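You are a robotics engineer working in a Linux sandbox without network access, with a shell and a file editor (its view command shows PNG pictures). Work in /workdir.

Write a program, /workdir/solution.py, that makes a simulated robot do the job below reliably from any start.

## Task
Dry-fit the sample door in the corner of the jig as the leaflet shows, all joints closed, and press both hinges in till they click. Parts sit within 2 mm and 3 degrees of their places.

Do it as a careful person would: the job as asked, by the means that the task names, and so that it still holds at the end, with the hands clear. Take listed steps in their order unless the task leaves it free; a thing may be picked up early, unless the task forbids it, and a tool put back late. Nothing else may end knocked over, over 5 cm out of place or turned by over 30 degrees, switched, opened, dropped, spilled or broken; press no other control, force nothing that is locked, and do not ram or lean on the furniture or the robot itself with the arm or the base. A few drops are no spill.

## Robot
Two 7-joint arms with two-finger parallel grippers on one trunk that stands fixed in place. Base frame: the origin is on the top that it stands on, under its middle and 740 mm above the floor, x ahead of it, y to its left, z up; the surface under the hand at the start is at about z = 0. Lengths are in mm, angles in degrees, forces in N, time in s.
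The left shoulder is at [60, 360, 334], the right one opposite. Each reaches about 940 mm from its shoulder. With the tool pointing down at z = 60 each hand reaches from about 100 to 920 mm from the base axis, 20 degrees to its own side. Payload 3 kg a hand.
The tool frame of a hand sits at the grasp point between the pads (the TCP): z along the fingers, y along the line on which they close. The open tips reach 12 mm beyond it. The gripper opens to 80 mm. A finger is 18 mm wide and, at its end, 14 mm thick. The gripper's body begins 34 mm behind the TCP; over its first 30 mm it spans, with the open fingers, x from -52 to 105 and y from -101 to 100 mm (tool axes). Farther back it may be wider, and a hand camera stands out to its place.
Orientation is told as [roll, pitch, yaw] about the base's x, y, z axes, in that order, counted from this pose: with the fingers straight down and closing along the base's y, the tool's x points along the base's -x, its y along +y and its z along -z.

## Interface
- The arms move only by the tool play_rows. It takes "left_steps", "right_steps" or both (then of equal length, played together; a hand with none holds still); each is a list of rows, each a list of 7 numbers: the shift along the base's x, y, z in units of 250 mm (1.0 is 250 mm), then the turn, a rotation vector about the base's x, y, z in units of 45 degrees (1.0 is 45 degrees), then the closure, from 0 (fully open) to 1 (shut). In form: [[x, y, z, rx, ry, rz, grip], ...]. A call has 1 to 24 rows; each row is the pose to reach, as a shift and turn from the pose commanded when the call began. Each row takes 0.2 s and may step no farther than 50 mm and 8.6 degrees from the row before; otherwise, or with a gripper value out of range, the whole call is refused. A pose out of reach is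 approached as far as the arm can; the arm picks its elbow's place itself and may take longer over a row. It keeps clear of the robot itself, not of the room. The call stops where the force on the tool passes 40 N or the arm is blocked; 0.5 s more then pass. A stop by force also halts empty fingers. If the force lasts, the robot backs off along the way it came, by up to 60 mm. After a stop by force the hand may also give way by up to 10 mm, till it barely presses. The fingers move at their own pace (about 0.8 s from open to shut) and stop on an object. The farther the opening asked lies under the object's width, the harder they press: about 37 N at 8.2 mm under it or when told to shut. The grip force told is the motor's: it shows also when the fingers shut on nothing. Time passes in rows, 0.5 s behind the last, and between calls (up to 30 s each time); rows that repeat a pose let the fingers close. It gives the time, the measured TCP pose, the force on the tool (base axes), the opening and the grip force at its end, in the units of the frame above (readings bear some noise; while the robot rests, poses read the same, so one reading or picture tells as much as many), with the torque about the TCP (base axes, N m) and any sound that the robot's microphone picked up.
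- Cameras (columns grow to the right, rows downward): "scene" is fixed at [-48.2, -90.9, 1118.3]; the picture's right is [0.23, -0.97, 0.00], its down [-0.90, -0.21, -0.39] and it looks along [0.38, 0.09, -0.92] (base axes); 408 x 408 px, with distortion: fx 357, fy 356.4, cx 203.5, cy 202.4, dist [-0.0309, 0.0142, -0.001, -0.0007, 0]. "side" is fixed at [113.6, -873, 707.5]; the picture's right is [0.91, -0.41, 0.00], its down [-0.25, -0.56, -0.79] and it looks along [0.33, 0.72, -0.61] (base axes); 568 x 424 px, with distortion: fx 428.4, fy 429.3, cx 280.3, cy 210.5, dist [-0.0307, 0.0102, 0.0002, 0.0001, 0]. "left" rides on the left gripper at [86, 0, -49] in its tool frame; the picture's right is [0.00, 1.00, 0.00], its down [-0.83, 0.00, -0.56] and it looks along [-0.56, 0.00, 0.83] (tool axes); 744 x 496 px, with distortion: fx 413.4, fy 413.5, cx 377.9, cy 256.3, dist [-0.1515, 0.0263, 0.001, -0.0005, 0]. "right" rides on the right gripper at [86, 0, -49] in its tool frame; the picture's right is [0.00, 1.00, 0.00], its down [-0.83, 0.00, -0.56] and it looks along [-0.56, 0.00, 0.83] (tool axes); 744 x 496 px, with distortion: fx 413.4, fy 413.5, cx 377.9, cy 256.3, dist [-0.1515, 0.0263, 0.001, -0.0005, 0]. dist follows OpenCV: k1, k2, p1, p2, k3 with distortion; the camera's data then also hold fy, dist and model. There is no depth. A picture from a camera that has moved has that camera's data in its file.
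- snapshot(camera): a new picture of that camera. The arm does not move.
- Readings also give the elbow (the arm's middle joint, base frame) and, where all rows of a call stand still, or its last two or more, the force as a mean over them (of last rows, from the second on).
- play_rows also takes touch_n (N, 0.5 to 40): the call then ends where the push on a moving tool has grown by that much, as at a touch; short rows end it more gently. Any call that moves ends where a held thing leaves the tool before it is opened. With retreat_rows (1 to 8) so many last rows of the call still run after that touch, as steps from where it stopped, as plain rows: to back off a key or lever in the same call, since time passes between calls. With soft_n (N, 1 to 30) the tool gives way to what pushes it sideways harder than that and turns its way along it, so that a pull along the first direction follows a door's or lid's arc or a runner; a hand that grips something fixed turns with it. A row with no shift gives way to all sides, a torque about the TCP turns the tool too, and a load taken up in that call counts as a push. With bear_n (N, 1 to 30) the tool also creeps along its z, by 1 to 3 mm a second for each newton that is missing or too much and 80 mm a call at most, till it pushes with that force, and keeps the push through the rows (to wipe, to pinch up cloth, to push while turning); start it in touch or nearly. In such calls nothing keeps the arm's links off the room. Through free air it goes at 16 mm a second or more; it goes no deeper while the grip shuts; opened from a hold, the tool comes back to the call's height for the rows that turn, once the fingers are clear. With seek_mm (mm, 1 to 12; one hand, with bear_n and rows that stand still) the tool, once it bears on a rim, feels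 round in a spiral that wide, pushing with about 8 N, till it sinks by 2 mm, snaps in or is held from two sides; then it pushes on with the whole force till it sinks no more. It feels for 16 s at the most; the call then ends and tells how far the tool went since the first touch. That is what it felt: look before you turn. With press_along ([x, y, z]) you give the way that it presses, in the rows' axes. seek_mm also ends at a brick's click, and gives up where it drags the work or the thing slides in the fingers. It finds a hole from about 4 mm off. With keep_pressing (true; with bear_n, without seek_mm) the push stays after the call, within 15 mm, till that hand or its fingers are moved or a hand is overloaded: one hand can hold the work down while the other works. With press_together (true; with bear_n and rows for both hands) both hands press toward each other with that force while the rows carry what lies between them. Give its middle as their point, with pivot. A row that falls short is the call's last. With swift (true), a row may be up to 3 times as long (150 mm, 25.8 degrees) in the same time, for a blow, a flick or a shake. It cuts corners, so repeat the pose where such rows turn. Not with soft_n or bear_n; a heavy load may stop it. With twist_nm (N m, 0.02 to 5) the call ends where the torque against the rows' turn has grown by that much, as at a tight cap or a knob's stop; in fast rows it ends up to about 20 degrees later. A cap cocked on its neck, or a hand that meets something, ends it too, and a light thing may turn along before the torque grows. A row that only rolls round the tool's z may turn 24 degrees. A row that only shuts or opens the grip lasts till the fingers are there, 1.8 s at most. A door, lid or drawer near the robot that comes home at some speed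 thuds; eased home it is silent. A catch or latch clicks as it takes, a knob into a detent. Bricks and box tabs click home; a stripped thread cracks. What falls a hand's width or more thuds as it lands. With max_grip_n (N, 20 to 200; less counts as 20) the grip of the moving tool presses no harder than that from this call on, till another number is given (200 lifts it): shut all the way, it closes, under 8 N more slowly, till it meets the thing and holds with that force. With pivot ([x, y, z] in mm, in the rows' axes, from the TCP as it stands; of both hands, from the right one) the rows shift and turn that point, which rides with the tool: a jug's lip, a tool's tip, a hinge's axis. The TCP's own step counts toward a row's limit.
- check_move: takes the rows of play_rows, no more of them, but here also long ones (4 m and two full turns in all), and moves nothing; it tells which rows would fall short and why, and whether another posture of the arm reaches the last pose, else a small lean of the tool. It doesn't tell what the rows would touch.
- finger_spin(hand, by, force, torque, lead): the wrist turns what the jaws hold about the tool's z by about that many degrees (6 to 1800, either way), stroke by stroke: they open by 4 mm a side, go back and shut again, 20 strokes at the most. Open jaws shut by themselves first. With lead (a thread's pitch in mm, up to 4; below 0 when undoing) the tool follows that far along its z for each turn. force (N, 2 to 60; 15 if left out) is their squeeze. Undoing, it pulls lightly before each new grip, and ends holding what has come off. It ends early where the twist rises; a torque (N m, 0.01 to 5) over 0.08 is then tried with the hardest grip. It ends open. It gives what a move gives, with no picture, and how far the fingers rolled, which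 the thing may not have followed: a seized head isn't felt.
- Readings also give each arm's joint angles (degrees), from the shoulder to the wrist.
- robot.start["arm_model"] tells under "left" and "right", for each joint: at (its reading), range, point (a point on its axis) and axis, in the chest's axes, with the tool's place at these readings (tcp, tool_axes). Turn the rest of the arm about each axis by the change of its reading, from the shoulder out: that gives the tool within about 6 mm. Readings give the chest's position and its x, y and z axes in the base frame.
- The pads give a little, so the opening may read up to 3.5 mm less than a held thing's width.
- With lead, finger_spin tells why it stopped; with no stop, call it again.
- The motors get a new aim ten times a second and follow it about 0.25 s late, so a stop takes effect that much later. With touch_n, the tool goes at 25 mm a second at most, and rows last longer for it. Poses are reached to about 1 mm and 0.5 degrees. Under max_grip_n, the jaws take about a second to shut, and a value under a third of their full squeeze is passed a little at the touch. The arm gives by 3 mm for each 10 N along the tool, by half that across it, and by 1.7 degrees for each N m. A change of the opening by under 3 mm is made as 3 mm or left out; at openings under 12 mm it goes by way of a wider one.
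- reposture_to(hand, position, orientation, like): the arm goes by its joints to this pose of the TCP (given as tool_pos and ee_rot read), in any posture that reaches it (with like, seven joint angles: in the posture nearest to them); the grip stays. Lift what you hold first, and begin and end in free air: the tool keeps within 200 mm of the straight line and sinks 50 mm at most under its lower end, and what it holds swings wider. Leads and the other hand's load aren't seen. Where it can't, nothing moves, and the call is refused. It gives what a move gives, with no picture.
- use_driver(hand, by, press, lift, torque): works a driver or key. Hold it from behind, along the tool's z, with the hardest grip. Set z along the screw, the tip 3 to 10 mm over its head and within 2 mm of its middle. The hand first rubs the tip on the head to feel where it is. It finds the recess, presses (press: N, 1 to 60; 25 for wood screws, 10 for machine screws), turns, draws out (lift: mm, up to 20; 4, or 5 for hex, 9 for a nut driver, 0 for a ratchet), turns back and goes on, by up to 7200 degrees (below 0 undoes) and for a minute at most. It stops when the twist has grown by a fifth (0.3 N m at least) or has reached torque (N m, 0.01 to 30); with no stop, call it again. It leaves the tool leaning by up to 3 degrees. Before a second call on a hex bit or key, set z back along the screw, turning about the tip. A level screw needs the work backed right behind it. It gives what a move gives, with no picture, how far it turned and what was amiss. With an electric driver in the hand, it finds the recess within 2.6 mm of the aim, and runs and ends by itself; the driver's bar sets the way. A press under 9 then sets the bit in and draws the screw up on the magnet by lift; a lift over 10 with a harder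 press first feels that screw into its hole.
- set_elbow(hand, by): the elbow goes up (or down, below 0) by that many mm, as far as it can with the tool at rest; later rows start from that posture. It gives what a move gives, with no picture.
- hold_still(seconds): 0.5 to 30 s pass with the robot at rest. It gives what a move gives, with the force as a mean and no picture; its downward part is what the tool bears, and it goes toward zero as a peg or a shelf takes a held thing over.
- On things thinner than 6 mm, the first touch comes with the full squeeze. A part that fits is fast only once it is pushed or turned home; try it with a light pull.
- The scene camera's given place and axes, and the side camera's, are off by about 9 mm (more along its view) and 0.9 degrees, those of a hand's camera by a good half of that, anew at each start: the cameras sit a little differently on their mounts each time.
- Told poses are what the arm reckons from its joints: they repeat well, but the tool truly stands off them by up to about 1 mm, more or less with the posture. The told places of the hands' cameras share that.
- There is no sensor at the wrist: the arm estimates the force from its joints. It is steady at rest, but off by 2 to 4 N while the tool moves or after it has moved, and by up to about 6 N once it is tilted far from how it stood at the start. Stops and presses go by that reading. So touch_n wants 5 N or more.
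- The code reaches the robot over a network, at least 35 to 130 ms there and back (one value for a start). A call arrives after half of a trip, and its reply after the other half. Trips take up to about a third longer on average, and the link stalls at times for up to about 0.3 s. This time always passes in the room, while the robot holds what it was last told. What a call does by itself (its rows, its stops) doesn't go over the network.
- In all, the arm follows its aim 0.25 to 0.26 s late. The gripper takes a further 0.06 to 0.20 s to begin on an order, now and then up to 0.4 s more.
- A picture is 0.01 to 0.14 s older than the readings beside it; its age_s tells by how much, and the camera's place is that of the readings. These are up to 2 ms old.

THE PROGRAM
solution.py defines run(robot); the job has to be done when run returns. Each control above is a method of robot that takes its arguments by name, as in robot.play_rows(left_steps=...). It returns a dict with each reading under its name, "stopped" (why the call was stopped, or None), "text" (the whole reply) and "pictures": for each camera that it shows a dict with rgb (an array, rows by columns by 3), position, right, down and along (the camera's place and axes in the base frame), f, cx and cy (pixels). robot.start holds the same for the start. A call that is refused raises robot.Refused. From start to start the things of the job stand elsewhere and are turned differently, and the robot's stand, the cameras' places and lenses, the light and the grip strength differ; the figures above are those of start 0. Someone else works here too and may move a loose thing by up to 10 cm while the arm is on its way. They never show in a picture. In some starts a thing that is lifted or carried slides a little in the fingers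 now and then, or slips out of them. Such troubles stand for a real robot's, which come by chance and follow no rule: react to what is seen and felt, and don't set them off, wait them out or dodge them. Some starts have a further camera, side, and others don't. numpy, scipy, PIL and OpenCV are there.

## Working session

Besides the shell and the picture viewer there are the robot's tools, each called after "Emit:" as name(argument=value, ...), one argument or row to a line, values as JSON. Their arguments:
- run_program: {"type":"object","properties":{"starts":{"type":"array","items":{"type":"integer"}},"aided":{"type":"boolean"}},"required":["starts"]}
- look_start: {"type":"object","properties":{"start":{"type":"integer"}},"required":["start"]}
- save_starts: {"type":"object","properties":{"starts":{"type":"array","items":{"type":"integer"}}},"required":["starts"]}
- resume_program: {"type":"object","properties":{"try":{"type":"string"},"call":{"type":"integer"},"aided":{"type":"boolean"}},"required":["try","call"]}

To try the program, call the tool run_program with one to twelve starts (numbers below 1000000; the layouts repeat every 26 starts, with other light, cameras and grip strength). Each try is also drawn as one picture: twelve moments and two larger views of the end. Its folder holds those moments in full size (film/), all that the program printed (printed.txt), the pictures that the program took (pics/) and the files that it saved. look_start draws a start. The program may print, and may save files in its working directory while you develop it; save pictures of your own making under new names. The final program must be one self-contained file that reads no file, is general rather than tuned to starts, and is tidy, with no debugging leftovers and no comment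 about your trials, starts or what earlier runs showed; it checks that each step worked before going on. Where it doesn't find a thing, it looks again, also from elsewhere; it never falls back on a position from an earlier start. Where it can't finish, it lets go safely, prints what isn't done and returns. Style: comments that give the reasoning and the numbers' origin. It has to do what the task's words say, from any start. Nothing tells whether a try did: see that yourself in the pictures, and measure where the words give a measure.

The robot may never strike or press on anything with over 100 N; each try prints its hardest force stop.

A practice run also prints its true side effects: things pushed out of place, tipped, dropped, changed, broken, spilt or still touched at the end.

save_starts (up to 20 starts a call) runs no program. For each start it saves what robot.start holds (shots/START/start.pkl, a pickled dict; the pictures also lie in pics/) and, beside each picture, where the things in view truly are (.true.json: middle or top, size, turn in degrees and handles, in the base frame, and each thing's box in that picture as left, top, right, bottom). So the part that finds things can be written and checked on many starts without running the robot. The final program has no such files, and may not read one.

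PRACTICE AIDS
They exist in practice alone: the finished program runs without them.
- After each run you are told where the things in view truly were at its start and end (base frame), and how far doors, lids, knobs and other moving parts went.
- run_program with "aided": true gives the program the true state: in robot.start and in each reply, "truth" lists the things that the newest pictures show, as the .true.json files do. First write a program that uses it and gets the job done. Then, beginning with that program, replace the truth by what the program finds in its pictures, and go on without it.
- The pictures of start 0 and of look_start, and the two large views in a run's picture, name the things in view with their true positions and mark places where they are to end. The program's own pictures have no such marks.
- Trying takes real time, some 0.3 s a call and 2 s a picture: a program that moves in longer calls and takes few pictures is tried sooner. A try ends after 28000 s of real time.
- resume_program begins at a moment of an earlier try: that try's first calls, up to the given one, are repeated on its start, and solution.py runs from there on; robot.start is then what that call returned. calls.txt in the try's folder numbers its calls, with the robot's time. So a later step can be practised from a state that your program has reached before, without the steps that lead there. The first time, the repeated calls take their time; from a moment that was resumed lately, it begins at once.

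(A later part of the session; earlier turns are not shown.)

```bash
cd /workdir; cat dev/p4_shop.py
```

```text
# ---------------------------------------------------------------------------------------------
# Looking around: the jig, the cameras' calibration and the whereabouts of the parts
# ---------------------------------------------------------------------------------------------

JIG_MIDDLE = vec(135, 160, JIG_TOP)
DOOR_CORNERS = corners((-10, -10, DOOR_TOP), (270, 320, DOOR_TOP))
JIG_CORNERS = corners((-22, -22, JIG_TOP), (284, 335, JIG_TOP))
AREA = vec(-280, -420), vec(440, 740)       # the clear table round the jig, in the jig's frame
BENCH_EDGE = -287.0                         # behind the table; its top is at 160, with tools on it
SURVEY = [(260, -170), (30, -170), (-90, 500), (170, 500)]
LOOK_FLOOR = DOOR_TOP + HINGE.thick + 6      # a hinge that has gone astray may stand on the door
NEEDED = {BORED_STILE: 1, PLAIN_STILE: 1, RAIL: 2, SLAT: 4, HINGE: 2}


class Thing:
    """A part, and its poses in the jig's frame when first seen and when last seen or set down."""

    def __init__(self, kind, pose):
        self.kind, self.home, self.pose = kind, pose, pose
        self.groove_known = kind not in (RAIL, PLAIN_STILE)     # bores lie away from the groove

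    def distance(self, points):
        return self.kind.body.distance(self.pose.inverse()(points))


def patch(middle, half_x, half_y):
    return middle + corners((-half_x, -half_y, 0), (half_x, half_y, 0))


class Shop:
    """The two arms, what they have seen, and the looking that keeps this up to date."""

    def __init__(self, robot):
        self.robot, self.room = robot, Room()
        self.arms = [Arm(robot, name, self.room) for name in ("left", "right")]
        self.arms[0].other, self.arms[1].other = self.arms[::-1]
        self.busy = None                    # the arm at work; the other one is parked
        self.loose, self.fitted = [], []
        self.target = None                  # the part that is being fitted
        self.setbacks = 0                   # on the present part; each makes choices vary more
        self.whim = np.random.default_rng(0)

    def park(self, arm, floor=LOOK_FLOOR):
        """High up at the arm's own side, above anything that stands on the table."""
        self.mark_hinges()
        arm.travel([arm.frame.inverse() * Pose((330, 600 * arm.side, 400), tool_axes(40 * arm.side))], floor)
        arm.parked = arm.joints

    def use(self, arm):
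        if self.busy not in (None, arm):
            self.park(self.busy)
        self.busy = arm

    def choose(self, options, arms=None, further=None):
        """Of options (penalty, groups of poses, anything), the one that an arm does most easily,
        as (arm, option). The poses of a group are reached from one another by rows. `further` adds
        a cost of up to 10 that is slow to work out, so it is asked only of the best dozen."""
        self.mark_hinges()
        ranked, bound = [], np.inf
        penalties = [option[0] + self.whim.uniform(0, 2 * self.setbacks) for option in options]
        for penalty, option in sorted(zip(penalties, options), key=lambda pair: pair[0]):
            for arm in arms or self.arms:
                cost = penalty + (1.5 if self.busy not in (None, arm) else 0.0)
                for poses in option[1]:
                    # A stretched arm gives way more, and reaches across the other one's place.
                    cost += max(0, np.linalg.norm((arm.frame(poses[0].p) - arm.shoulder)[:2]) - 520) / 70
                    cost += arm.cost(poses) if cost < bound else np.inf
                if cost < bound:
                    ranked.append((cost, arm, option))
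                    bound = min(bound, cost + (10 if further else 0))
        best, least = None, np.inf
        for cost, arm, option in sorted(ranked, key=lambda item: item[0])[:12]:
            cost += min(further(arm, option), 10) if further and cost < least else 0
            if cost < least:
                best, least = (arm, option), cost
        if best is None:
            raise OutOfReach("no arm reaches there")
        return best

    # -- taking pictures ----------------------------------------------------------------------

    def snap(self, arm):
        return View(self.robot.snapshot(camera=arm.name)["pictures"][arm.name], arm)

    def look(self, points, eyes, arms=None, floor=LOOK_FLOOR):
        """A picture of `points` from one of the places `eyes`; the earlier ones are preferred."""
        options = []
        for (rank, eye), yaw, pitch in itertools.product(enumerate(eyes), range(0, 360, 30), (0, 16, 32)):
            axes = tool_axes(yaw, pitch)
            x, y, z = ((points - eye) @ axes @ CAMERA_AXES).T
            # 1 is the picture's border, or the row where the fingers begin.
            off = max(np.abs(x / z).max() / 0.9, np.abs(y / z + 0.14).max() / 0.47)
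            if z.min() > 0 and off < 1.5:
                penalty = 0.8 * min(rank, 1) + off ** 2 + 15 * max(0, off - 1)
                options.append((penalty, [[Pose(eye - axes @ CAMERA_AT, axes)]]))
        arm, (_, (poses,)) = self.choose(options, arms)
        self.use(arm)
        arm.travel(poses, floor)
        return self.snap(arm)

    def look_down(self, points, height, arms=None, floor=LOOK_FLOOR):
        middle = points.mean(0)
        eyes = [vec(*middle[:2], 0) + vec(x, y, 1) * height
                for x, y in ((0, 0), (0.3, 0), (-0.3, 0), (0, 0.3), (0, -0.3))]
        return self.look(points, eyes, arms, floor)

    def covers(self, but=None):
        """Bodies that may hide edges: the jig's and those of the fitted parts."""
        return ([(Pose.flat(0, 0, 0, 0), body) for body in JIG_BODIES[2:4]]
                + [(thing.pose, thing.kind.body) for thing in self.fitted if thing is not but])

    def anchor(self, view, thing=None):
        """Re-seat a picture on the jig that it shows: this takes the arm's own error of up to a
        millimetre out of what is measured in it."""
        covers = self.covers()[2:] + ([(thing.pose, thing.kind.body)] if thing else [])
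        fit = Fit(JIG, Pose.flat(0, 0, 0, 0), [view], (2, 2, 0, 0, 0, 0.5), covers, (4, 3, 2, 2))
        if fit.share > 0.6:
            view.told = fit.pose.inverse() * view.told

    # -- getting ready ------------------------------------------------------------------------

    def jig_in(self, views, low, high, yaw):
        (score, pose), = Plan(views, low, high, 4.0).search(JIG, Pose.flat(0, 0, 0, 0), yaw + np.arange(-30, 31, 3), 1)
        return pose if score > 0.25 else None

    def find_jig(self):
        """The jig's rough pose in the base frame: from the fixed camera, or else by the hands."""
        views = [View(self.robot.snapshot(camera="scene")["pictures"]["scene"])]
        for y in (200, -200, 550, -550, None):
            jig = self.jig_in(views, (-50, -1000), (900, 1000), 180)
            if jig:
                return jig
            if y:
                views.append(self.look_down(patch(vec(380, y, 0), 150, 250), 480, floor=340))
        raise Trouble("the jig is nowhere to be seen")

    def mark_room(self, frame, foot, half_width):
        """Tell the arms about the leaflet, whose struts stand 80 mm in from its sides, and to keep
        above whatever is beyond the clear area."""
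        card, face = Pose((0, 0, 0), turn(0, LEAFLET_SLOPE)), (turn(0, LEAFLET_SLOPE) @ UP, (0, -3, 0))
        self.room.set_box("card", frame * foot * card, (-half_width, -3, -7), (half_width, 302, 3))
        self.room.set_box("struts", frame * foot, (80 - half_width, -3, 0), (half_width - 80, 180, 270), [face])
        self.room.set_box("bench", frame, (-900, -900, 0), (BENCH_EDGE, 1500, 165))
        self.room.set_box("tools", frame, (-900, -900, 0), (BENCH_EDGE - 50, 1500, 330))
        self.room.set_box("beside", frame, (-900, AREA[1][1], 0), (200, 1500, 270))

    def calibrate(self, arm):
        """A hand camera sits up to 15 mm and a degree off its told place. Seen with the wrist
        turned different ways, the jig gives both that error and its own pose; two views side by
        side tell the jig's turn from the camera's."""
        views = [self.look_down(JIG_CORNERS, 340, [arm])]
        jig = self.jig_in(views, (-130, -130), (400, 450), 0)
        if jig is None:
            raise Trouble(f"the {arm.name} camera does not see the jig")
        wide = (24, 14, 8, 4, 2, 2)
        fit = Fit(JIG, jig, views, reaches=wide, mount=arm.mount)
        for yaw, aside in ((-120, 0), (-65, 0), (0, 140), (0, -140), (65, 0), (120, 0)):
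            options = []
            for less, height in itertools.product((1, 0.8, 0.6), (190, 240)):
                axes = tool_axes(180 + yaw * less)
                eye = fit.pose(JIG_MIDDLE + (0, aside * less, 0)) - axes @ CAMERA_AXES[:, 2] * height / CAMERA_AXES[2, 2]
                options.append((10 * (1 - less) + height / 200, [[Pose(eye - axes @ CAMERA_AT, axes)]]))
            try:
                arm.travel(self.choose(options, [arm])[1][1][0], 110)
            except Trouble:
                continue
            views.append(self.snap(arm))
            fit = Fit(JIG, fit.pose, views, reaches=wide, mount=arm.mount)
        if len(views) < 6 or fit.share < 0.8:
            raise Trouble(f"the {arm.name} camera could not be calibrated")
        arm.shift_frame(fit.pose)

    def find_leaflet(self):
        points = corners((-50, -110, 0), (-170, 420, 240))[[0, 2, 5, 7]]
        view = self.look(points, [vec(x, 155, 380) for x in (130, 60, 200)])
        rest = Pose((0, 0, 0), turn(0, LEAFLET_SLOPE))
        (_, pose), = Plan([view], (-320, -220), (20, 530), 4.0).search(LEAFLET, rest, range(78, 103, 2), 1)
        fit = Fit(LEAFLET, pose, [view], covers=self.covers())
        if fit.share > 0.5 and fit.slack < 1.5:
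            self.mark_room(view.arm.frame, fit.pose * rest.inverse(), 213)

    def get_ready(self):
        for arm in self.arms:
            arm.move(arm.aim.shifted(UP * max(1, 400 - arm.aim.p[2])), 40)
            arm.parked = arm.joints
        for arm in self.arms:
            self.park(arm, 340)
        jig = self.find_jig()
        # Until the leaflet has been seen, a broad strip behind the back fence is kept clear.
        self.mark_room(jig, Pose.flat(-10, 160, 0, 90), 300)
        for arm in self.arms:
            arm.shift_frame(jig)
        for arm in list(self.arms):
            for attempt in range(3):
                try:
                    self.calibrate(arm)
                    break
                except Trouble:
                    arm.mount[:] = 0
            else:
                self.arms.remove(arm)       # the jig is out of this arm's reach
        if not self.arms:
            raise Trouble("neither hand camera could be calibrated")
        self.mark_room(self.arms[0].frame, Pose.flat(-40, 157, 0, 90), 270)
        self.find_leaflet()

    # -- finding parts ------------------------------------------------------------------------

    def bore_side(self, pose, views):
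        """+1 or -1 if a stile has bores on that side of its middle line, 0 if it is plain."""
        spots = {side: pose([(x + dx, 18 * side, 0) for x in (-90, 90) for dx in (-5, 0, 5)]) for side in (1, -1)}
        plain = pose([(x, 0, 0) for x in range(-140, 141, 10)])
        view = max(views, key=lambda view: view.sees(view.project(plain)).sum() - abs(view.camera.p[2]) / 1e3)
        for side, points in spots.items():
            points = points[view.sees(view.project(points))]
            if len(points) and np.median(view.warmth(points)) > np.median(view.warmth(plain)) + 0.25:
                return side
        return 0

    def footing(self, kind, pose, floor, things):
        """How well the jig and `things` would hold a part at the height `floor`: 1 if it lies squarely
        on them, less if it would lean, 0 if it would float. One picture alone does not tell a near
        thing from a far one well."""
        points = pose([kind.middle + (x * kind.length, 0, z * kind.thick) for x in np.linspace(-0.4, 0.4, 17)
                       for z in ((0,) if kind is not HINGE or pose.R[2, 2] > 0.9 else (-0.35, 0.4))])
        tops = [(body, body.top) for body in JIG_BODIES]
        tops += [(thing, thing.pose.p[2]) for thing in things if thing.kind is not HINGE]
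        under = np.max([top * (body.distance(points * (1, 1, 0) + UP * (top - 1)) < 0) for body, top in tops], 0)
        under = np.maximum(under, kind.laid_out_on * (floor > 0))
        bears = np.abs(under - floor) < 3
        if bears.any() and under.max() < floor + 3:
            if np.linalg.norm((points[bears].mean(0) - points.mean(0))[:2]) < 0.15 * kind.length:
                return 1.0
        return 0.6 * (under.min() - 3 < floor < under.max() + 3)

    def sightings(self, kind, plan, floors, known):
        """Likely poses of a kind of part that lies on one of the heights `floors`, best first,
        leaving out the places of the things `known`."""
        yaws = range(0, 360, 6) if kind is HINGE else range(0, 180, 3)
        found, covers = [], self.covers()
        for rest, floor in itertools.product(kind.rests, floors):
            for score, pose in plan.search(kind.shape, rest.shifted(UP * floor), yaws, 8):
                footing = self.footing(kind, pose, floor, known)
                if score < 0.2 or not footing:
                    continue
                if kind is HINGE:           # it is small, so views from afar only blur the verdict
                    view = max(plan.views, key=lambda view: len(kind.shape.samples(pose, view, covers))
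                               / np.linalg.norm(view.camera.p - pose.p))
                    fit = best_fit(kind.shape, around(pose, 2), [view], covers=covers, reaches=(4, 3, 2))
                else:
                    fit = Fit(kind.shape, pose, plan.views, covers=covers, reaches=(6, 4, 2))
                found.append((score * footing * fit.worth, fit.pose))
        things = []                         # a board is worth about 1, a hinge 0.4, chance edges 0.15
        for worth, pose in sorted(found, key=lambda item: -item[0]):
            side = self.bore_side(pose, plan.views) if kind in (BORED_STILE, PLAIN_STILE) else 0
            if (worth > 0.15 and bool(side) == (kind is BORED_STILE)
                    and all(other.distance(pose(kind.middle)) > 3 for other in known + things)):
                things.append(Thing(kind, pose * Pose.flat(0, 0, 0, 180 * (side < 0))))
        return things

    def survey(self, height=380):
        """Look over the whole table, and list the loose parts afresh."""
        views = []
        for x, y in SURVEY:
            try:
                views.append(self.look_down(patch(vec(x, y, 0), 120, 220), height))
            except Trouble:
                continue
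        self.loose = []
        plan = Plan(views, *AREA, 2.5)
        for kind, count in NEEDED.items():
            count -= sum(thing.kind is kind for thing in self.fitted)
            if count:
                self.loose += self.sightings(kind, plan, [kind.laid_out_on], self.loose + self.fitted)[:count]

    def mark_hinges(self):
        """Hinges are the only parts tall enough to be in the way of a hand."""
        for name in ("target", *range(NEEDED[HINGE])):
            self.room.solids.pop(name, None)
        for k, thing in enumerate(thing for thing in self.loose + self.fitted if thing.kind is HINGE):
            self.room.set_box("target" if thing is self.target else k, self.arms[0].frame * thing.pose,
                              HINGE.low, HINGE.high)

    def measure(self, thing, views, slack=1.6):
        """Fit a thing near its known pose; True, and the pose is kept, if it is really there.
        It is taken to rest as before unless another height or tilt fits clearly better."""
        kind, covers = thing.kind, self.covers(thing)
        level = best_fit(kind.shape, around(thing.pose, 4), views, ON_TABLE, covers)
        best, pose = level, level.pose
        if level.worth < 1.1:
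            roll = 5 if kind is HINGE or len(views) > 1 else 0.5
            free = Fit(kind.shape, pose, views, (10, 10, 10, roll, 5, 5), covers, axes=pose.R)
            if free.worth > level.worth + 0.1:
                best = free
                if np.abs(free.pose(kind.corners) - pose(kind.corners))[:, 2].max() > 3.5:
                    pose = free.pose
        # Metal shows its edges less well; an upright hinge's flange all but hides its cup.
        share, worst = (0.78, 0.45) if kind is not HINGE else (0.55, 0.3 if pose.R[2, 2] < 0.9 else -1)
        if best.share > share and best.worst > worst and level.slack < slack:
            thing.pose = pose
            return True
        return False

    def look_at(self, thing, arms=None):
        points = thing.pose(thing.kind.corners)
        on_jig = JIG_BODIES[4].distance(vec(*points.mean(0)[:2], 5)) < 0
        height = 230 if thing.kind is HINGE else 260
        view = self.look_down(points + (JIG_MIDDLE - points.mean(0)) * (0.3, 0.3, 0) * on_jig, height, arms)
        if on_jig:
            self.anchor(view, thing)
        return view

    def observe(self, thing):
        """Bring a thing's pose up to date, searching for it if it is not where it was."""
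        if not self.measure(thing, [self.look_at(thing)]):
            self.search(thing)
        if not thing.groove_known:
            self.find_groove(thing)

    def search(self, thing):
        """Look for a thing that was moved or dropped: round its last place, then further out."""
        last, kind = thing.pose, thing.kind
        others = [other for other in self.loose + self.fitted if other is not thing]
        height = 400 + self.whim.uniform(-60, 40) * bool(self.setbacks)
        for x, y in [last.p[:2], JIG_MIDDLE[:2], *SURVEY]:
            try:
                view = self.look_down(patch(vec(x, y, 0), 150, 220), height)
            except Trouble:
                continue
            plan = Plan([view], np.maximum(AREA[0], (x - 300, y - 340)), np.minimum(AREA[1], (x + 300, y + 340)), 2.5)
            for found in self.sightings(kind, plan, (0, JIG_TOP, BATTEN_TOP, PANEL_TOP, DOOR_TOP), others)[:3]:
                try:
                    close = self.look_at(found)
                except Trouble:
                    continue
                if self.measure(found, [close]) or self.measure(found, [view, close]):
                    thing.pose = found.pose
                    if not found.groove_known:      # from above it looks the same either way round
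                        turned = wrap(found.pose.yaw - last.yaw)
                        thing.pose = found.pose * Pose.flat(0, 0, 0, 180 * (abs(turned) > 90))
                        thing.groove_known &= np.linalg.norm(found.pose.p - last.p) < 15
                    return
        raise Lost(f"a {kind.name} is nowhere to be seen")

    def shows_groove(self, thing, side):
        """Look at one long side of a board at a slant. A groove is a band of bare wood between two
        painted ones, warmer than both by 0.25 or more. None if that side is not to be seen."""
        face = side * thing.kind.width / 2
        bands = vec(*[[(x, face, z) for x in range(-60, 61, 5)] for z in (-3, -10.5, -16)])
        eyes = [thing.pose((x, face + side * out, out * 1.2)) for out in (105, 160) for x in (0, 50, -50, 100, -100)]
        try:
            view = self.look(thing.pose(bands[0]), eyes)
        except Trouble:
            return None
        seen = Thing(thing.kind, thing.pose)
        if not self.measure(seen, [view], np.inf):
            return None
        points = seen.pose(bands)
        shown = view.sees(view.project(points)).all(0)
        for place, body in self.covers(thing) + [(t.pose, t.kind.body) for t in self.loose if t is not thing]:
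            shown &= ~body.hides(place.inverse()(points[2]), place.inverse()(view.camera.p), 0)
        if shown.sum() < 8:
            return None
        upper, middle, lower = np.median(view.warmth(points[:, shown] + UP * vec(-2, 0, 2)[:, None, None, None]), 2).T
        return (middle - np.maximum(upper, lower)).max() > 0.15

    def find_groove(self, thing):
        """Turn a board's frame so that -y is its grooved side. Only a groove that was seen settles
        this; a plain side gives a guess, which is checked once the board lies on the jig."""
        guess = -1
        for side in sorted((-1, 1), key=lambda side: -side * thing.pose.R[0, 1]):
            grooved = self.shows_groove(thing, side)
            if grooved is not None:
                guess = side if grooved else -side
            if grooved:
                thing.groove_known = True
                break
        thing.pose = thing.pose * Pose.flat(0, 0, 0, 90 + 90 * guess)
```

```bash
cd /workdir; head -300 dev/p5_job.py
```

```text
# ---------------------------------------------------------------------------------------------
# The job
# ---------------------------------------------------------------------------------------------

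HOVER = 75.0                # above a grip: the camera then sees a board's sides and one end
CARRY_FLOOR = DOOR_TOP + 14                 # what is carried stays above this
TOUCH = 9.0                 # N; safely over the 2 to 6 N by which the force reading drifts
HARDEST_PRESS = 32.0        # N; a push fit needs up to 25 N, and the robot stops itself at 40 N
ATTEMPTS = 12               # looks and actions allowed for one part
ROUNDS = 36                 # looks at the whole door; eleven do if nothing goes wrong
NEAR, NEAR_ENOUGH = 0.8, 1.4                # mm aimed for and mm accepted, of the 2 mm allowed
PANEL_MIDDLE = vec(128.5, 152.5, PANEL_TOP)


class Step:
    """One part of the leaflet's sequence. `place` is its pose in the finished door. It is laid
    down at the offset `way[0]` from there and slid along the further offsets. An offset below zero
    lies beyond a stop: the arm gives 1.5 mm for 10 N, so the joint is closed with about 10 N."""

    def __init__(self, name, kind, x, y, yaw, way):
        self.name, self.kind, self.way = name, kind, np.array(way, float)
        self.place = Pose.flat(x, y, PANEL_TOP if kind is SLAT else DOOR_TOP, yaw)

    def at(self, offset):
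        return self.place.shifted((*offset, 0))

    def error(self, pose):
        """Offset (x, y, z) of a pose from the place, and its turn in degrees."""
        return pose.p - self.place.p, wrap(pose.yaw - self.place.yaw, 180 if self.kind is SLAT else 360)

    def off(self, pose, limit):
        """Whether a pose is off by over `limit` along x and along y. Where a fence or a groove's
        bottom stops the part, a little beyond is the camera's error. A slat that stands a little
        proud is left to the second rail."""
        offset, yaw = self.error(pose)
        stopped = (self.way[-1] < 0) | (self.kind is SLAT)
        off = (offset[:2] > (limit, 2.5 if self.kind is SLAT else limit)) | (offset[:2] < np.where(stopped, -2, -limit))
        off[0] |= abs(yaw) > limit or abs(offset[2]) > 1.5
        return off

    def under_way(self, pose):
        """Whether a part lies where it can be slid home from."""
        offset, yaw = self.error(pose)
        return ((offset[:2] > -3).all() and (offset[:2] < self.way[0] + 12).all()
                and abs(offset[2]) < 2.5 and abs(yaw) < 8)


# The door is 257 by 305 mm, with the 40 mm slats centred in it. The grooves are a good millimetre
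# deeper than the slats need, so the slats and the second rail are set by measure and not against a
# stop. Slats are laid a finger's thickness apart; the last one must still touch the battens.
STEPS = ([Step("bored stile", BORED_STILE, 28.5, 152.5, 90, [(4.5, 14), (1, 4), (-1.5, -1.5)]),
          Step("first rail", RAIL, 128.5, 28.5, 180, [(23, 12), (14, -0.3), (-1.5, -1.2)])]
         + [Step(f"slat {k + 1}", SLAT, 68.6 + 40.15 * k, 152.4, 90, [(gap, 20), (gap, 0)])
            for k, gap in enumerate((27, 23, 23, 19.5))]
         + [Step("second rail", RAIL, 128.5, 276.5, 0, [(23, 25), (13, 17), (0.4, 17), (0.4, 0), (-1.2, 0)]),
            Step("plain stile", PLAIN_STILE, 228.5, 152.5, -90, [(29, 12), (16, -0.3), (-2, -1.2)])])


def hover(pose):
    return above(pose, HOVER)


def load_of(thing, grip):
    """Points of a held thing, in tool axes. It may swivel between the pads, so it is taken to reach
    as far as it would with 10 degrees either way."""
    outline = grip.inverse()(thing.kind.outline)
    return np.vstack([outline @ turn(1, swivel) for swivel in (-10, 10)])


def lifted(pose, load):
    return above(pose, max(40, CARRY_FLOOR + 8 - pose(with_tips(load))[:, 2].min()))


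def pinch(x, depth, yaw, pitch):
    """A grip across a board, in the board's frame, with the tips `depth` under its top face."""
    lowest = TIP * math.cos(math.radians(pitch)) + FINGER_WIDTH / 2 * abs(math.sin(math.radians(pitch)))
    return Pose((x, 0, lowest - depth), tool_axes(yaw, pitch))


def floor_under(hinge):
    return min(hinge(np.c_[body.outline, np.full(len(body.outline), z)])[:, 2].min()
               for body in HINGE_BODIES for z in (body.bottom, body.top))


def arm_way(hinge):
    """The heading in which a lying hinge's arm points."""
    return math.degrees(math.atan2(hinge.R[1, 2], hinge.R[0, 2]))


def lying_grip(hinge, along, heading, pitch, lowest):
    """A grip on a lying hinge's arm, `along` mm from the flange, in the hinge's frame. The heading
    counts from the way the arm points; the TCP stays `lowest` above the floor."""
    point = hinge((0, ARM_MIDDLE, along))
    point[2] = max(point[2], floor_under(hinge) + lowest)
    return hinge.inverse() * Pose(point, tool_axes(arm_way(hinge) + heading, pitch))


def tilted_grip(hinge):
    """The hand leans over the arm's tip by 47 degrees: its body then just clears the floor."""
    return lying_grip(hinge, ARM_TOP - 13, 0, 47, 18)


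def wing_grip(hinge, side, heading, pitch):
    """A grip on a lying hinge from a dowel's end to the flange's face, clear of the cup. The
    hand's long side then lies along the hinge, which suits one that lies close by the leaflet."""
    point = hinge((28.5 * side, -3, -3.3))
    point[2] = floor_under(hinge) + 15 + abs(pitch) / 12
    return hinge.inverse() * Pose(point, tool_axes(arm_way(hinge) + heading, pitch))


def upright_grip(heading, pitch):
    """From above. At the heading 90 the camera sees the flange and, past it, the bores."""
    return Pose((0, ARM_MIDDLE, ARM_TOP - 13), tool_axes(heading, pitch))


class Joiner(Shop):
    """Puts the door together. Each part is looked at, the action that its state calls for is
    done, and it is looked at again, until it lies in its place."""

    def __init__(self, robot):
        super().__init__(robot)
        self.held = None                    # the thing in the busy hand, and the grip on it
        self.closed = False                 # whether the last look showed every joint closed

    @property
    def boards(self):
        return [thing for thing in self.fitted if thing.kind is not HINGE]

    # -- gripping -----------------------------------------------------------------------------

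    def finger_room(self, thing, tool, width):
        """How far each finger may open beyond `width` and still be as far off the neighbours."""
        others = [other for other in self.loose + self.fitted if other is not thing]
        for spare in (4, 3, 2.2, 1.6):
            points = tool([(x, side * (width / 2 + y), TIP) for side in (1, -1) for x in (-9, 0, 9)
                           for y in np.linspace(2, FINGER_THICK + 2 * spare, 4)])
            if all(body.distance(points).min() > 0 for body in others + JIG_BODIES):
                return spare
        return 1.5

    def grip_option(self, thing, grip, width, penalty, goal, askew=0):
        """An option for `choose`: gripping a thing across `width` and bringing it to the pose
        `goal`. Jaws that come `askew` turn the thing to themselves as they shut."""
        tool = Pose(thing.pose(grip.p), turn(2, askew) @ thing.pose.R @ grip.R)
        span = width
        if thing.kind is HINGE:
            span = 16 + (width + 24 * abs(math.sin(math.radians(askew)))) / math.cos(math.radians(askew))
        spare = self.finger_room(thing, tool, span)
        return (penalty + (4 - spare) ** 2, [[hover(pose), pose] for pose in (tool, goal * grip)],
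                thing.pose.inverse() * tool, grip, width, span + 2 * spare)

    def close_on(self, arm, thing, tool, width, opening):
        """Come down to a grip with the jaws at `opening`, shut them and check the width held. The
        thing may have been moved meanwhile, so the tips feel their way from above its top."""
        arm.closure = 1 - opening / FULL_GAP
        top = max(DOOR_TOP, thing.pose(thing.kind.corners)[:, 2].max())
        arm.go(above(tool, max(20, top + 5 + TIP - tool.p[2])), settle=1)
        if arm.move(tool, 10, touch_n=TOUCH):
            raise Trouble("the fingers met something on their way down")
        arm.set_gap(0)
        if not width - 6 < arm.gap < width + 2:
            raise Trouble("the grip missed")

    def take(self, thing, options):
        """Grip a thing in the best of some ways, after a last look from just above it. The posture
        is chosen with the way to its goal in mind. Returns the arm, the grip and where the hand is
        to bring it."""
        def way_on(arm, option):
            _, ((over, tool), (_, put)), _, grip, _, _ = option
            load = load_of(thing, grip)
            start, end = max(over, lifted(tool, load), key=lambda pose: pose.p[2]), lifted(put, load)
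            return arm.glide(start, end, arm.choices([start, tool]), arm.choices([end, put]), CARRY_FLOOR, load)

        arm, option = self.choose(options, further=lambda arm, option: way_on(arm, option)[0])
        _, (poses, (_, put)), approach, grip, width, opening = option
        _, chain = way_on(arm, option)
        self.use(arm)
        arm.travel(poses, like=None if chain is None else chain[0])
        arm.set_gap(FULL_GAP)
        if not self.measure(thing, [self.snap(arm)], slack=np.inf):
            raise Trouble(f"the {thing.kind.name} is not where it was")
        self.close_on(arm, thing, thing.pose * approach, width, opening)
        return arm, grip, put

    def carry(self, arm, thing, grip, put):
        """Lift what the hand grips and bring it over `put`: gliding low if the arm can, so that it
        does not fall far if it slips, and else by any free way."""
        load, self.held = load_of(thing, grip), (thing, grip)
        arm.go(lifted(arm.aim, load), 12)
        poses = [lifted(put, load), put, hover(put)]
        _, chain = arm.glide(arm.aim, poses[0], (np.zeros(1), arm.joints[None]), arm.choices(poses), CARRY_FLOOR, load)
        if chain is None or not arm.follow(chain[1:]):
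            arm.travel(poses, CARRY_FLOOR, load)
        if arm.gap < 5:
            raise Trouble(f"the {thing.kind.name} has slipped out")

    def set_down(self, arm, put, press):
        """Lower what is held till it lies. It may have slid down in the fingers by some mm."""
        arm.go(above(put, 20), 12)
        if not arm.move(above(put, 6), 4, touch_n=TOUCH):
            arm.move(above(put, -press), 1.5, touch_n=TOUCH)
        if arm.pose.p[2] > put.p[2] + 8:
            raise Trouble("something is in the way where a part is to be set down")

    def let_go(self, arm, spare):
        self.held = None
        arm.set_gap(min(FULL_GAP, arm.gap + 1 + 2 * spare))
        arm.go(above(arm.aim, 12), 12)
        arm.go(above(arm.aim, HOVER - 12), 35)

    def recover(self):
        """After a setback: put down what is still held, right where it is, and rise clear."""
        self.setbacks += 1
        arm = self.busy
        if self.held:
            thing, grip = self.held
            if arm.gap > 5 and arm.force[2] < TOUCH:
                lowest = (arm.pose * grip.inverse())(thing.kind.corners)[:, 2].min()
                arm.move(above(arm.aim, -lowest - 3), 3, touch_n=TOUCH)
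            thing.pose, self.held = arm.pose * grip.inverse(), None
        if arm.closure > 0.99 and arm.gap > 2:
            arm.set_gap(min(FULL_GAP, arm.gap + 6))
        arm.move(above(arm.aim, max(5, LOOK_FLOOR + TIP + 5 - arm.aim.p[2])), 20)

    # -- boards -------------------------------------------------------------------------------

    def draw_out(self, arm, thing, step):
        """If the gripped part lies in or near its place, open its joints the way they close."""
        offset, yaw = step.error(thing.pose)
        offset = offset[:2]
        if abs(wrap(yaw, 180)) < 10 and (np.abs(offset) < step.way[0] + 12).all():
            for stop in step.way[::-1]:
                arm.move(arm.aim.shifted((*np.maximum(0, stop - offset), 0)), 3, touch_n=20)
                offset = np.maximum(offset, stop)

    def lay(self, thing, step):
        """Carry a board to the jig. The frame's parts are held by their top 8 mm, so that the
        fingers clear fence and battens. A slat goes on into the rail's groove before it is let
        go, since the last one would tip off the battens' ends."""
        kind, options = thing.kind, []
        end = 78 if kind is SLAT else 60    # a board right under a shoulder is reached only near its end
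        for x, yaw, pitch, flip in itertools.product((0, -15, 15, -30, 30, -45, 45, -end, end), (0, 180),
                                                     (0, 12, -10, 24, 34), (0, 180) if kind is SLAT else (0,)):
            # Near a slat's middle and its outer end the fingers go down beside the battens.
            depth = 8 if kind is not SLAT else 8.5 if abs(x) <= 15 or (-x if flip else x) > 70 else 5
            penalty = abs(pitch) / 5 + min(abs(x) / 25, 2.2) ** 2 + 3 * (depth < 8)
            options.append(self.grip_option(thing, pinch(x, depth, yaw, pitch), kind.width, penalty,
                                            step.at(step.way[0]) * Pose.flat(0, 0, 0, flip)))
        arm, grip, put = self.take(thing, options)
        self.draw_out(arm, thing, step)
        self.carry(arm, thing, grip, put)
        self.set_down(arm, put, 0.5)
        if kind is SLAT:
            arm.move(arm.aim.shifted((*(step.way[1] - step.way[0]), 0)), 3, touch_n=TOUCH)
        laid = arm.pose * grip.inverse()
        thing.pose = Pose.flat(*laid.p[:2], step.place.p[2], laid.yaw)
        self.let_go(arm, 1.5 if kind is SLAT else 2.2)

    def slide(self, thing, step, trim, afresh=False):
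        """Slide a part of the frame home, held by its top 4.6 mm: the fingers pass over the slats.
        A joint that has jammed is first drawn open, and closed `afresh`."""
        offset = step.error(thing.pose)[0][:2]
        options = [self.grip_option(thing, pinch(x, 4.6, yaw, pitch), thing.kind.width,
                                    abs(pitch) / 3 + (x / 15) ** 2, step.place)
                   for x, yaw, pitch in itertools.product((0, -20, 20, -45, 45), (0, 180), (0, 12, 24))]
        arm, (_, (poses, _), _, grip, width, opening) = self.choose(options)
        self.use(arm)
        arm.travel(poses)
        self.close_on(arm, thing, thing.pose * grip, width, opening)
        for stop in step.way[-2:0:-1] if afresh else ():
            offset = np.maximum(offset, stop)
            arm.move(step.at(offset) * grip, 3, touch_n=20)
        for stop in step.way[1:-1]:
            if (offset > stop + 1).any():
                offset = np.minimum(offset, stop)
                arm.move(step.at(offset + trim) * grip, 4, touch_n=20)
        arm.move(step.at(step.way[-1] + trim) * grip, 3, settle=2, touch_n=20)
        thing.pose = step.at(np.maximum(0, (arm.pose * grip.inverse()).p - step.place.p)[:2])
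        self.let_go(arm, 2.2)

    def push(self, thing, step, axis, trim):
        """Push a slat or stile toward the back fence (axis 0) or the side fence (axis 1) with the
        fingers' edges. Along its side they are spread, which squares it. At a slat's end they are
        shut, and keep 7 mm off its middle: the first slat lies partly under the stile's lip."""
        offset, yaw = step.error(thing.pose)
        back = np.eye(3)[axis]
        half = (thing.kind.width, thing.kind.length)[axis] / 2 + FINGER_WIDTH / 2
        end = step.place.p + back * (half + trim[axis]) + ((offset[0] + 7) * axis, 0, 0)
        end[2] = BATTEN_TOP - 1.5 + TIP
        run = back * (offset[axis] + 6 + 0.8 * abs(yaw))
        options = []
        for heading in (180 + 90 * axis, 90 * axis):
            tool = Pose(end, tool_axes(heading))
            options.append((float(heading < 180), [[hover(tool.shifted(run)), tool.shifted(run), tool, hover(tool)]]))
        arm, (_, (poses,)) = self.choose(options)
        _, start, tool, _ = poses
        self.use(arm)
        arm.travel(poses)
        arm.closure = 1 - (50, 0)[axis] / FULL_GAP
```

```bash
cd /workdir; tail -n +301 dev/p5_job.py; cat dev/dbg.py
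```

```text
        arm.go(above(start, 22), settle=2)
        if arm.move(start, 10, touch_n=TOUCH):
            raise Trouble("the fingers met something on their way down")
        arm.move(tool, 3, settle=1, touch_n=15)
        offset[axis] = max(0, (arm.pose.p - end) @ back)
        thing.pose = step.at(offset[:2])
        arm.go(arm.aim.shifted(back * 4))
        arm.go(hover(arm.aim), 35)

    def fit_board(self, thing, step):
        trim, aimed, nudges = np.zeros(2), np.zeros(2, bool), 0
        for _ in range(ATTEMPTS):
            try:
                self.observe(thing)
                offset = step.error(thing.pose)[0][:2]
                off = step.off(thing.pose, NEAR if nudges < 3 else NEAR_ENOUGH)
                if not off.any():
                    return
                # What is left after a slide or push is the arm's own error; the next one allows for it.
                trim -= 0.7 * offset * (aimed & off & (np.abs(offset) < 2.5))
                jammed = (aimed & (offset > 2.5)).any()
                aimed[:] = False
                if not step.under_way(thing.pose):
                    self.lay(thing, step)
                    continue
                if step.kind is SLAT:
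                    axis = int(offset[1] > 2.5)
                    self.push(thing, step, axis, trim)
                    aimed[axis] = True
                else:
                    self.slide(thing, step, trim, jammed)
                    aimed[:] = True
                    thing.groove_known &= not jammed
                nudges += 1
            except Lost:
                raise
            except Trouble:
                self.recover()
        raise Trouble(f"the {step.name} could not be fitted")

    def take_out(self, thing, step):
        """Undo a step: draw the part out the way it went in, and put it back where it was found."""
        options = [self.grip_option(thing, pinch(0, 4.6, yaw, pitch), thing.kind.width, pitch / 3,
                                    thing.home * Pose.flat(0, 0, 0, flip))
                   for yaw, flip, pitch in itertools.product((0, 180), (0, 180), (0, 12, 24))]
        arm, grip, put = self.take(thing, options)
        self.draw_out(arm, thing, step)
        self.fitted.remove(thing)
        self.loose.append(thing)
        self.carry(arm, thing, grip, put)
        self.set_down(arm, put, 0.5)
        thing.pose = put * grip.inverse()
        self.let_go(arm, 2.2)

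    def review(self):
        """Look at the door so far. If a part has been knocked out of it, those that came later are
        taken out too, so that the work can go on from there in the leaflet's order."""
        view = self.look_down(DOOR_CORNERS, 300)
        self.anchor(view)
        for k, (thing, step) in enumerate(zip(self.boards, STEPS)):
            fit = Fit(step.kind.shape, step.place, [view], (5, 5, 0, 0, 0, 2), self.covers(thing))
            if fit.hits.sum() > 0.55 * fit.shown.sum() - 3:
                thing.pose = fit.pose
                continue
            self.search(thing)
            if np.abs(step.error(thing.pose)[0]).max() > 12 or not step.under_way(thing.pose):
                for later in list(zip(self.boards, STEPS))[:k:-1]:
                    self.take_out(*later)
                self.fitted.remove(thing)
                self.loose.append(thing)
                return

    def open_joint(self, limit):
        """The part of a finished frame to bear on if a joint has opened by over `limit`, as (thing,
        step), or None. The stiles hold the rails lengthways, and the frame holds the slats."""
        if len(self.boards) < len(STEPS):
            return None
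        frame = [(thing, step) for thing, step in zip(self.boards, STEPS) if step.kind is not SLAT]
        off = [step.off(thing.pose, limit) & (step.kind is not RAIL, True) for thing, step in frame]
        # The plain stile drives all the others before it to the back fence.
        return frame[next((k for k in range(3) if off[k][1]), 3)] if np.any(off) else None

    def close_up(self, thing, step):
        if step.kind is BORED_STILE:        # its hinges leave no room for a grip
            self.push(thing, step, 1, vec(0, -1.2))
        else:
            self.slide(thing, step, np.zeros(2))

    # -- hinges -------------------------------------------------------------------------------

    def staging_options(self, thing):
        hinge, options = thing.pose, []
        if hinge.R[2, 2] > 0.9:
            place = Pose(PANEL_MIDDLE + UP * CUP_DEPTH, turn(2, 90))
            return [self.grip_option(thing, upright_grip(heading, pitch), ARM_WIDTH, abs(pitch) / 10, place)
                    for heading, pitch in itertools.product(range(0, 360, 90), (0, 15, -15, 30))]
        for way in (90, -90):
            place = Pose(PANEL_MIDDLE + (0, -0.6 * way, hinge.p[2] - floor_under(hinge)),
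                         turn(2, way - arm_way(hinge)) @ hinge.R)
            tilted = place * tilted_grip(place)
            later = min(arm.cost([hover(tilted), tilted]) for arm in self.arms)
            for heading, askew, pitch in itertools.product((0, 180), (0, -15, 15, -30, 30, -42, 42), (0, 20, -10, 35, 47)):
                grip = lying_grip(hinge, 44 + abs(askew) / 6, heading, pitch, 15 + abs(pitch) / 14)
                options.append(self.grip_option(thing, grip, ARM_WIDTH, later + abs(askew) / 6 + abs(pitch) / 10,
                                                place, askew))
            for side, heading, pitch in itertools.product((1, -1), (90, 270), (0, 20)):
                options.append(self.grip_option(thing, wing_grip(hinge, side, heading, pitch), 15,
                                                later + 4 + pitch / 5, place))
        return options

    def stage(self, thing):
        """Bring a hinge from wherever it is to the middle of the door's panel. There is room there
        for the next grip, which there may not be beside the leaflet."""
        arm, grip, put = self.take(thing, self.staging_options(thing))
        self.carry(arm, thing, grip, put)
        self.set_down(arm, put, 1.5)
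        thing.pose = put * grip.inverse()
        self.let_go(arm, 12)

    def stand_up(self, thing):
        """Turn a staged hinge upright and stand it on a rail. The hand ends leaning the other
        way by 60 degrees, camera down, so the camera has to hang beyond the door's edge."""
        side, options = np.sign(thing.pose.R[2, 1]), []
        for x, (y, yaw), askew in itertools.product((150, 110), ((280, 0), (25, 180)), (0, -25, 25)):
            stand = Pose.flat(x, y, DOOR_TOP + CUP_DEPTH, yaw + askew + 90 - 90 * side)
            options.append(self.grip_option(thing, tilted_grip(thing.pose), ARM_WIDTH, abs(askew) / 12, stand))
        arm, grip, put = self.take(thing, options)
        self.carry(arm, thing, grip, put)
        self.set_down(arm, put, 1)
        thing.pose = put * grip.inverse()
        self.let_go(arm, 14)

    def line_up(self, arm, grip, seat):
        """Where the hand has to be for the held hinge to sit in its bores, from one picture that
        shows both. The hinge may have slid or swivelled between the pads."""
        view = self.snap(arm)
        guesses = [arm.pose * Pose((x, 0, z), np.eye(3)) * grip.inverse() for z in (0, 5, 10) for x in (0, -3, 3)]
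        held = best_fit(HINGE_SHAPE, guesses, [view], (5, 1, 5, 0.5, 3, 0.5), reaches=(14, 8, 5, 3), axes=arm.pose.R)
        bores = Fit(BORES, seat, [view], (3, 3, 0, 0, 0, 1), [(held.pose, body) for body in HINGE_BODIES])
        if held.share < 0.58 or bores.share < 0.7:
            raise Trouble("the hinge and its bores are not clearly seen")
        return bores.pose * held.pose.inverse() * arm.pose

    def insert(self, arm, put):
        """Lower a hinge into its bores. They are 0.7 mm wider than it is, so where it meets their
        rim it is tried that far to each side; feeling round under load would drag the door."""
        for aside in ((0, 0), (0.7, 0), (-0.7, 0), (0, 0.7), (0, -0.7)):
            over = put.shifted((*aside, CUP_DEPTH + 2.5))
            arm.go(over, 6, settle=1)
            arm.go(over.shifted((over.p - arm.pose.p) * (1, 1, 0)), settle=1)
            arm.move(above(arm.aim, -CUP_DEPTH), 1.5, touch_n=TOUCH)
            if arm.pose.p[2] < put.p[2] + 6:
                return
        raise Trouble("the hinge does not enter its bores")

    def press_in(self, thing, seat):
        """Take an upright hinge from above, put it into its bores unless it is there already, and
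        bear on it about 4 N harder at a time. True once it has clicked."""
        options = [self.grip_option(thing, upright_grip(90, pitch), ARM_WIDTH, abs(pitch) / 2, seat)
                   for pitch in (0, -10, 10, 20)]
        arm, grip, put = self.take(thing, options)
        arm.clicked = False
        if np.linalg.norm(thing.pose.p - seat.p) > 6:
            self.carry(arm, thing, grip, put)
            arm.go(above(put, 28), 12)
            self.insert(arm, self.line_up(arm, grip, seat))
        thing.pose = seat
        for _ in range(20):
            if arm.clicked or arm.force[2] > HARDEST_PRESS or arm.move(above(arm.aim, -2), settle=1):
                break
        arm.move(arm.pose, 3, settle=1)     # unwinds the arm, which would else flick the door
        self.let_go(arm, 8)
        return arm.clicked

    def fit_hinge(self, thing, seat):
        for _ in range(ATTEMPTS):
            try:
                self.observe(thing)
                hinge = thing.pose
                try:
                    if hinge.R[2, 2] > 0.9:
                        if self.press_in(thing, seat):
                            return
                    elif abs(hinge.R[1, 2]) > 0.85 and np.abs(hinge((0, 0, 55)) - PANEL_MIDDLE)[:2].max() < 25:
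                        self.stand_up(thing)
                    else:
                        self.stage(thing)
                except OutOfReach:
                    self.setbacks += 1
                    self.stage(thing)
            except Lost:
                raise
            except Trouble:
                self.recover()
        raise Trouble("a hinge could not be pressed in")

    # -- the whole ----------------------------------------------------------------------------

    def next_loose(self, kind):
        """The next part of a kind. Boards are taken from the far side, so that those close to a
        shoulder have room round them in their turn; hinges from the side away from the leaflet."""
        for height in (380, 300, 440, None):
            things = [thing for thing in self.loose if thing.kind is kind]
            if things:
                self.setbacks = 0
                return min(things, key=lambda thing: -thing.pose((0, 0, 30))[1] if kind is HINGE else thing.pose.p[0])
            if height:
                self.survey(height)
        raise Trouble(f"no {kind.name} is to be seen")

    def fit_next(self):
        count = len(self.boards)
        thing = self.target = self.next_loose(STEPS[count].kind if count < len(STEPS) else HINGE)
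        if thing.kind is HINGE:
            self.fit_hinge(thing, self.boards[0].pose * SEATS[len(self.fitted) - count])
        else:
            self.fit_board(thing, STEPS[count])
        self.loose.remove(thing)
        self.fitted.append(thing)
        self.target = None

    def build(self):
        """Look at the door and do the first thing that it lacks, until it lacks nothing. A gap
        that will not close is given up by and by, so that it does not hold up the hinges."""
        self.get_ready()
        closings = troubles = 0
        for _ in range(ROUNDS):
            try:
                if self.fitted:
                    self.review()
                joint = self.open_joint(min(1 + 0.15 * closings, 1.8))
                if joint and closings < 8:
                    closings += 1
                    self.close_up(*joint)
                elif len(self.fitted) < sum(NEEDED.values()):
                    self.fit_next()
                else:
                    self.closed = not joint
                    return
            except Trouble:
                troubles += 1
                if troubles > 3:
                    raise
                self.recover()

    def stand_back(self):
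        """Put down whatever is held, and take the hand away from the work."""
        if self.busy:
            self.recover()
            self.park(self.busy)


def run(robot):
    joiner = Joiner(robot)
    for part in (joiner.build, joiner.stand_back):
        try:
            part()
        except Trouble as trouble:
            print(f"Stopped: {trouble}.")
    boards = len(joiner.boards)
    to_do = [step.name for step in STEPS[boards:]] + ["first hinge", "second hinge"][len(joiner.fitted) - boards:]
    to_do += [] if joiner.closed else ["a last look that shows all joints closed"]
    print("Not done: " + ", ".join(to_do) if to_do else "The door is closed and both hinges have clicked in.")

import pickle, time
np.set_printoptions(suppress=True,precision=1,linewidth=170)
CNT=[0]
_print=print;_log=open('log.txt','w')
def print(*a):
    _print(*a,file=_log,flush=True)
    if str(a[0]).startswith(('Not done','The door is','Stopped')): _print(*a)
def T(a): return 't%.0f'%a.reply['time']
def P(p): return '%s y%.1f t%.1f'%(p.p.round(1),p.yaw,math.degrees(math.acos(min(1,p.R[2,2]))))
def show(a,tag=''):
    o=a.reply;n=a.name
    print(' ',tag,n[0],T(a),'aim',a.aim.p.round(1),'d',(a.pose.p-a.aim.p).round(1),'F',a.force.round(1),'gap',a.gap,'J',a.joints.round().astype(int).tolist(),(o['stopped'] or '')[:75],'')
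def wrapm(cls,name,after):
    old=getattr(cls,name)
    def new(self,*a,**k):
        r=old(self,*a,**k);after(self,r,*a,**k);return r
    setattr(cls,name,new)
def _snap(self,arm):
    pic=self.robot.snapshot(camera=arm.name)['pictures'][arm.name];v=View(pic,arm);CNT[0]+=1;v.n=CNT[0]
    pickle.dump(dict(pic=pic,name=arm.name,frame=(arm.frame.p,arm.frame.R),mount=arm.mount.copy(),pose=(arm.pose.p,arm.pose.R),gap=arm.gap,
      things=[(t.kind.name,t.pose.p,t.pose.R,t in self.fitted) for t in self.loose+self.fitted]),open('v%03d.pkl'%v.n,'wb'))
    return v
Shop.snap=_snap
def _fit(self,r,shape,pose,views,*a,**k):
    import sys
    who=sys._getframe(2).f_code.co_name
    if who in('sightings','best_fit') or who=='anchor' and self.shown.sum()==0 or who=='calibrate' and len(views)<7 or who=='anchor' and (self.share>.6 or self.shown.sum()<20) or who=='measure' and self.share>(.62 if shape.kind==ANY else .85) and self.worst>.5 or who=='review' and self.hits.sum()>=.8*self.shown.sum(): return
    print('  fit',who,[getattr(v,'n',0) for v in views],P(self.pose),'moved',(self.pose.p-pose.p).round(1),'s%.2f w%.2f k%.2f'%(self.share,self.worst,self.slack),views[0].mount.round(2).tolist() if k.get('mount') is not None else '')
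wrapm(Fit,'__init__',_fit)
_bf=best_fit
def best_fit(shape,guesses,views,*a,**k):
    import sys
    f=_bf(shape,guesses,views,*a,**k);who=sys._getframe(1).f_code.co_name
    if who=='line_up' or who=='measure' and not(f.share>(.66 if shape.kind==ANY else .85) and f.worst>.5 and np.linalg.norm(f.pose.p-guesses[0].p)<4):
        print('  best',who,[getattr(v,'n',0) for v in views],P(f.pose),'moved',(f.pose.p-guesses[0].p).round(1),'s%.2f w%.2f k%.2f'%(f.share,f.worst,f.slack))
    return f
def _gl(self,r,*a):
    import sys
    if sys._getframe(2).f_code.co_name=='carry' and not r[0]<6: print('  glide cost %.1f'%r[0])
wrapm(Arm,'glide',_gl)
_rp=Arm.reposture
def _rp2(self,q):
    try: _rp(self,q)
    except self.robot.Refused as e:
        print('  REFUSED',self.name[0],self.joints.round().astype(int).tolist(),q.round().astype(int).tolist(),'own %.0f room %.0f'%tuple(c[0] for c in self.clearances(q[None])),str(e)[:260]);raise
    if np.abs(self.joints-q).max()>15: print('  OTHER POSTURE',self.name[0],q.round().astype(int).tolist(),self.joints.round().astype(int).tolist())
Arm.reposture=_rp2
_T=Trouble.__init__
def _tr(self,*a):
    _T(self,*a);print('  TROUBLE',*a)
Trouble.__init__=_tr
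def _mv(self,r,goal,*a,**k):
    if r or np.abs(self.force).max()>12: show(self,'move')
    if r and 'as much as was asked' not in r: print('   TEXT',r,'|',' / '.join(l for l in self.reply['text'].split('\n') if not l.startswith(('left_','right_','chest','time'))))
wrapm(Arm,'move',_mv)
wrapm(Arm,'set_gap',lambda self,r,gap,**k:show(self,'gap%g'%gap) if gap==0 and 1<self.gap<30 else None)
wrapm(Shop,'survey',lambda self,r,*a:[print(' found',t.kind.name,P(t.pose)) for t in self.loose])
wrapm(Shop,'find_groove',lambda self,r,t:print(' groove',t.kind.name,P(t.pose),t.groove_known))
def _obs(self,r,t):
    k=len(self.boards)
    if t.kind is HINGE: print(T(self.busy),'hinge',P(t.pose))
    else:
        o,y=STEPS[k].error(t.pose);print(T(self.busy),STEPS[k].name,'offset',o.round(2).tolist(),'yaw %.2f'%y,P(t.pose)[-5:])
wrapm(Shop,'observe',_obs)
wrapm(Joiner,'review',lambda self,r:print(T(self.busy),'REVIEW',' '.join('(%.1f %.1f %.1f)'%(*s.error(t.pose)[0][:2],s.error(t.pose)[1]) for t,s in zip(self.boards,STEPS))))
wrapm(Shop,'shows_groove',lambda self,r,t,side:r is None and print('  side not seen',side))
wrapm(Joiner,'insert',lambda self,r,arm,put:show(arm,'inserted %s'%(arm.pose.p-put.p).round(1)))
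wrapm(Joiner,'line_up',lambda self,r,arm,grip,seat:print('  lineup',(r.p-seat(grip.p)).round(1),P(r)))
wrapm(Arm,'read',lambda self,r,reply:reply.get('heard') and print('  HEARD',reply['heard'],T(self),self.force.round(1)))
for _n in ('lay','slide','push','stage','stand_up','press_in','search','take_out'):
    def _w(old,n):
        def new(self,*a,**k):
            print(' >',n,*[x for x in a[2:] if not isinstance(x,Pose)]);return old(self,*a,**k)
        return new
    setattr(Joiner,_n,_w(getattr(Joiner,_n),_n))
```

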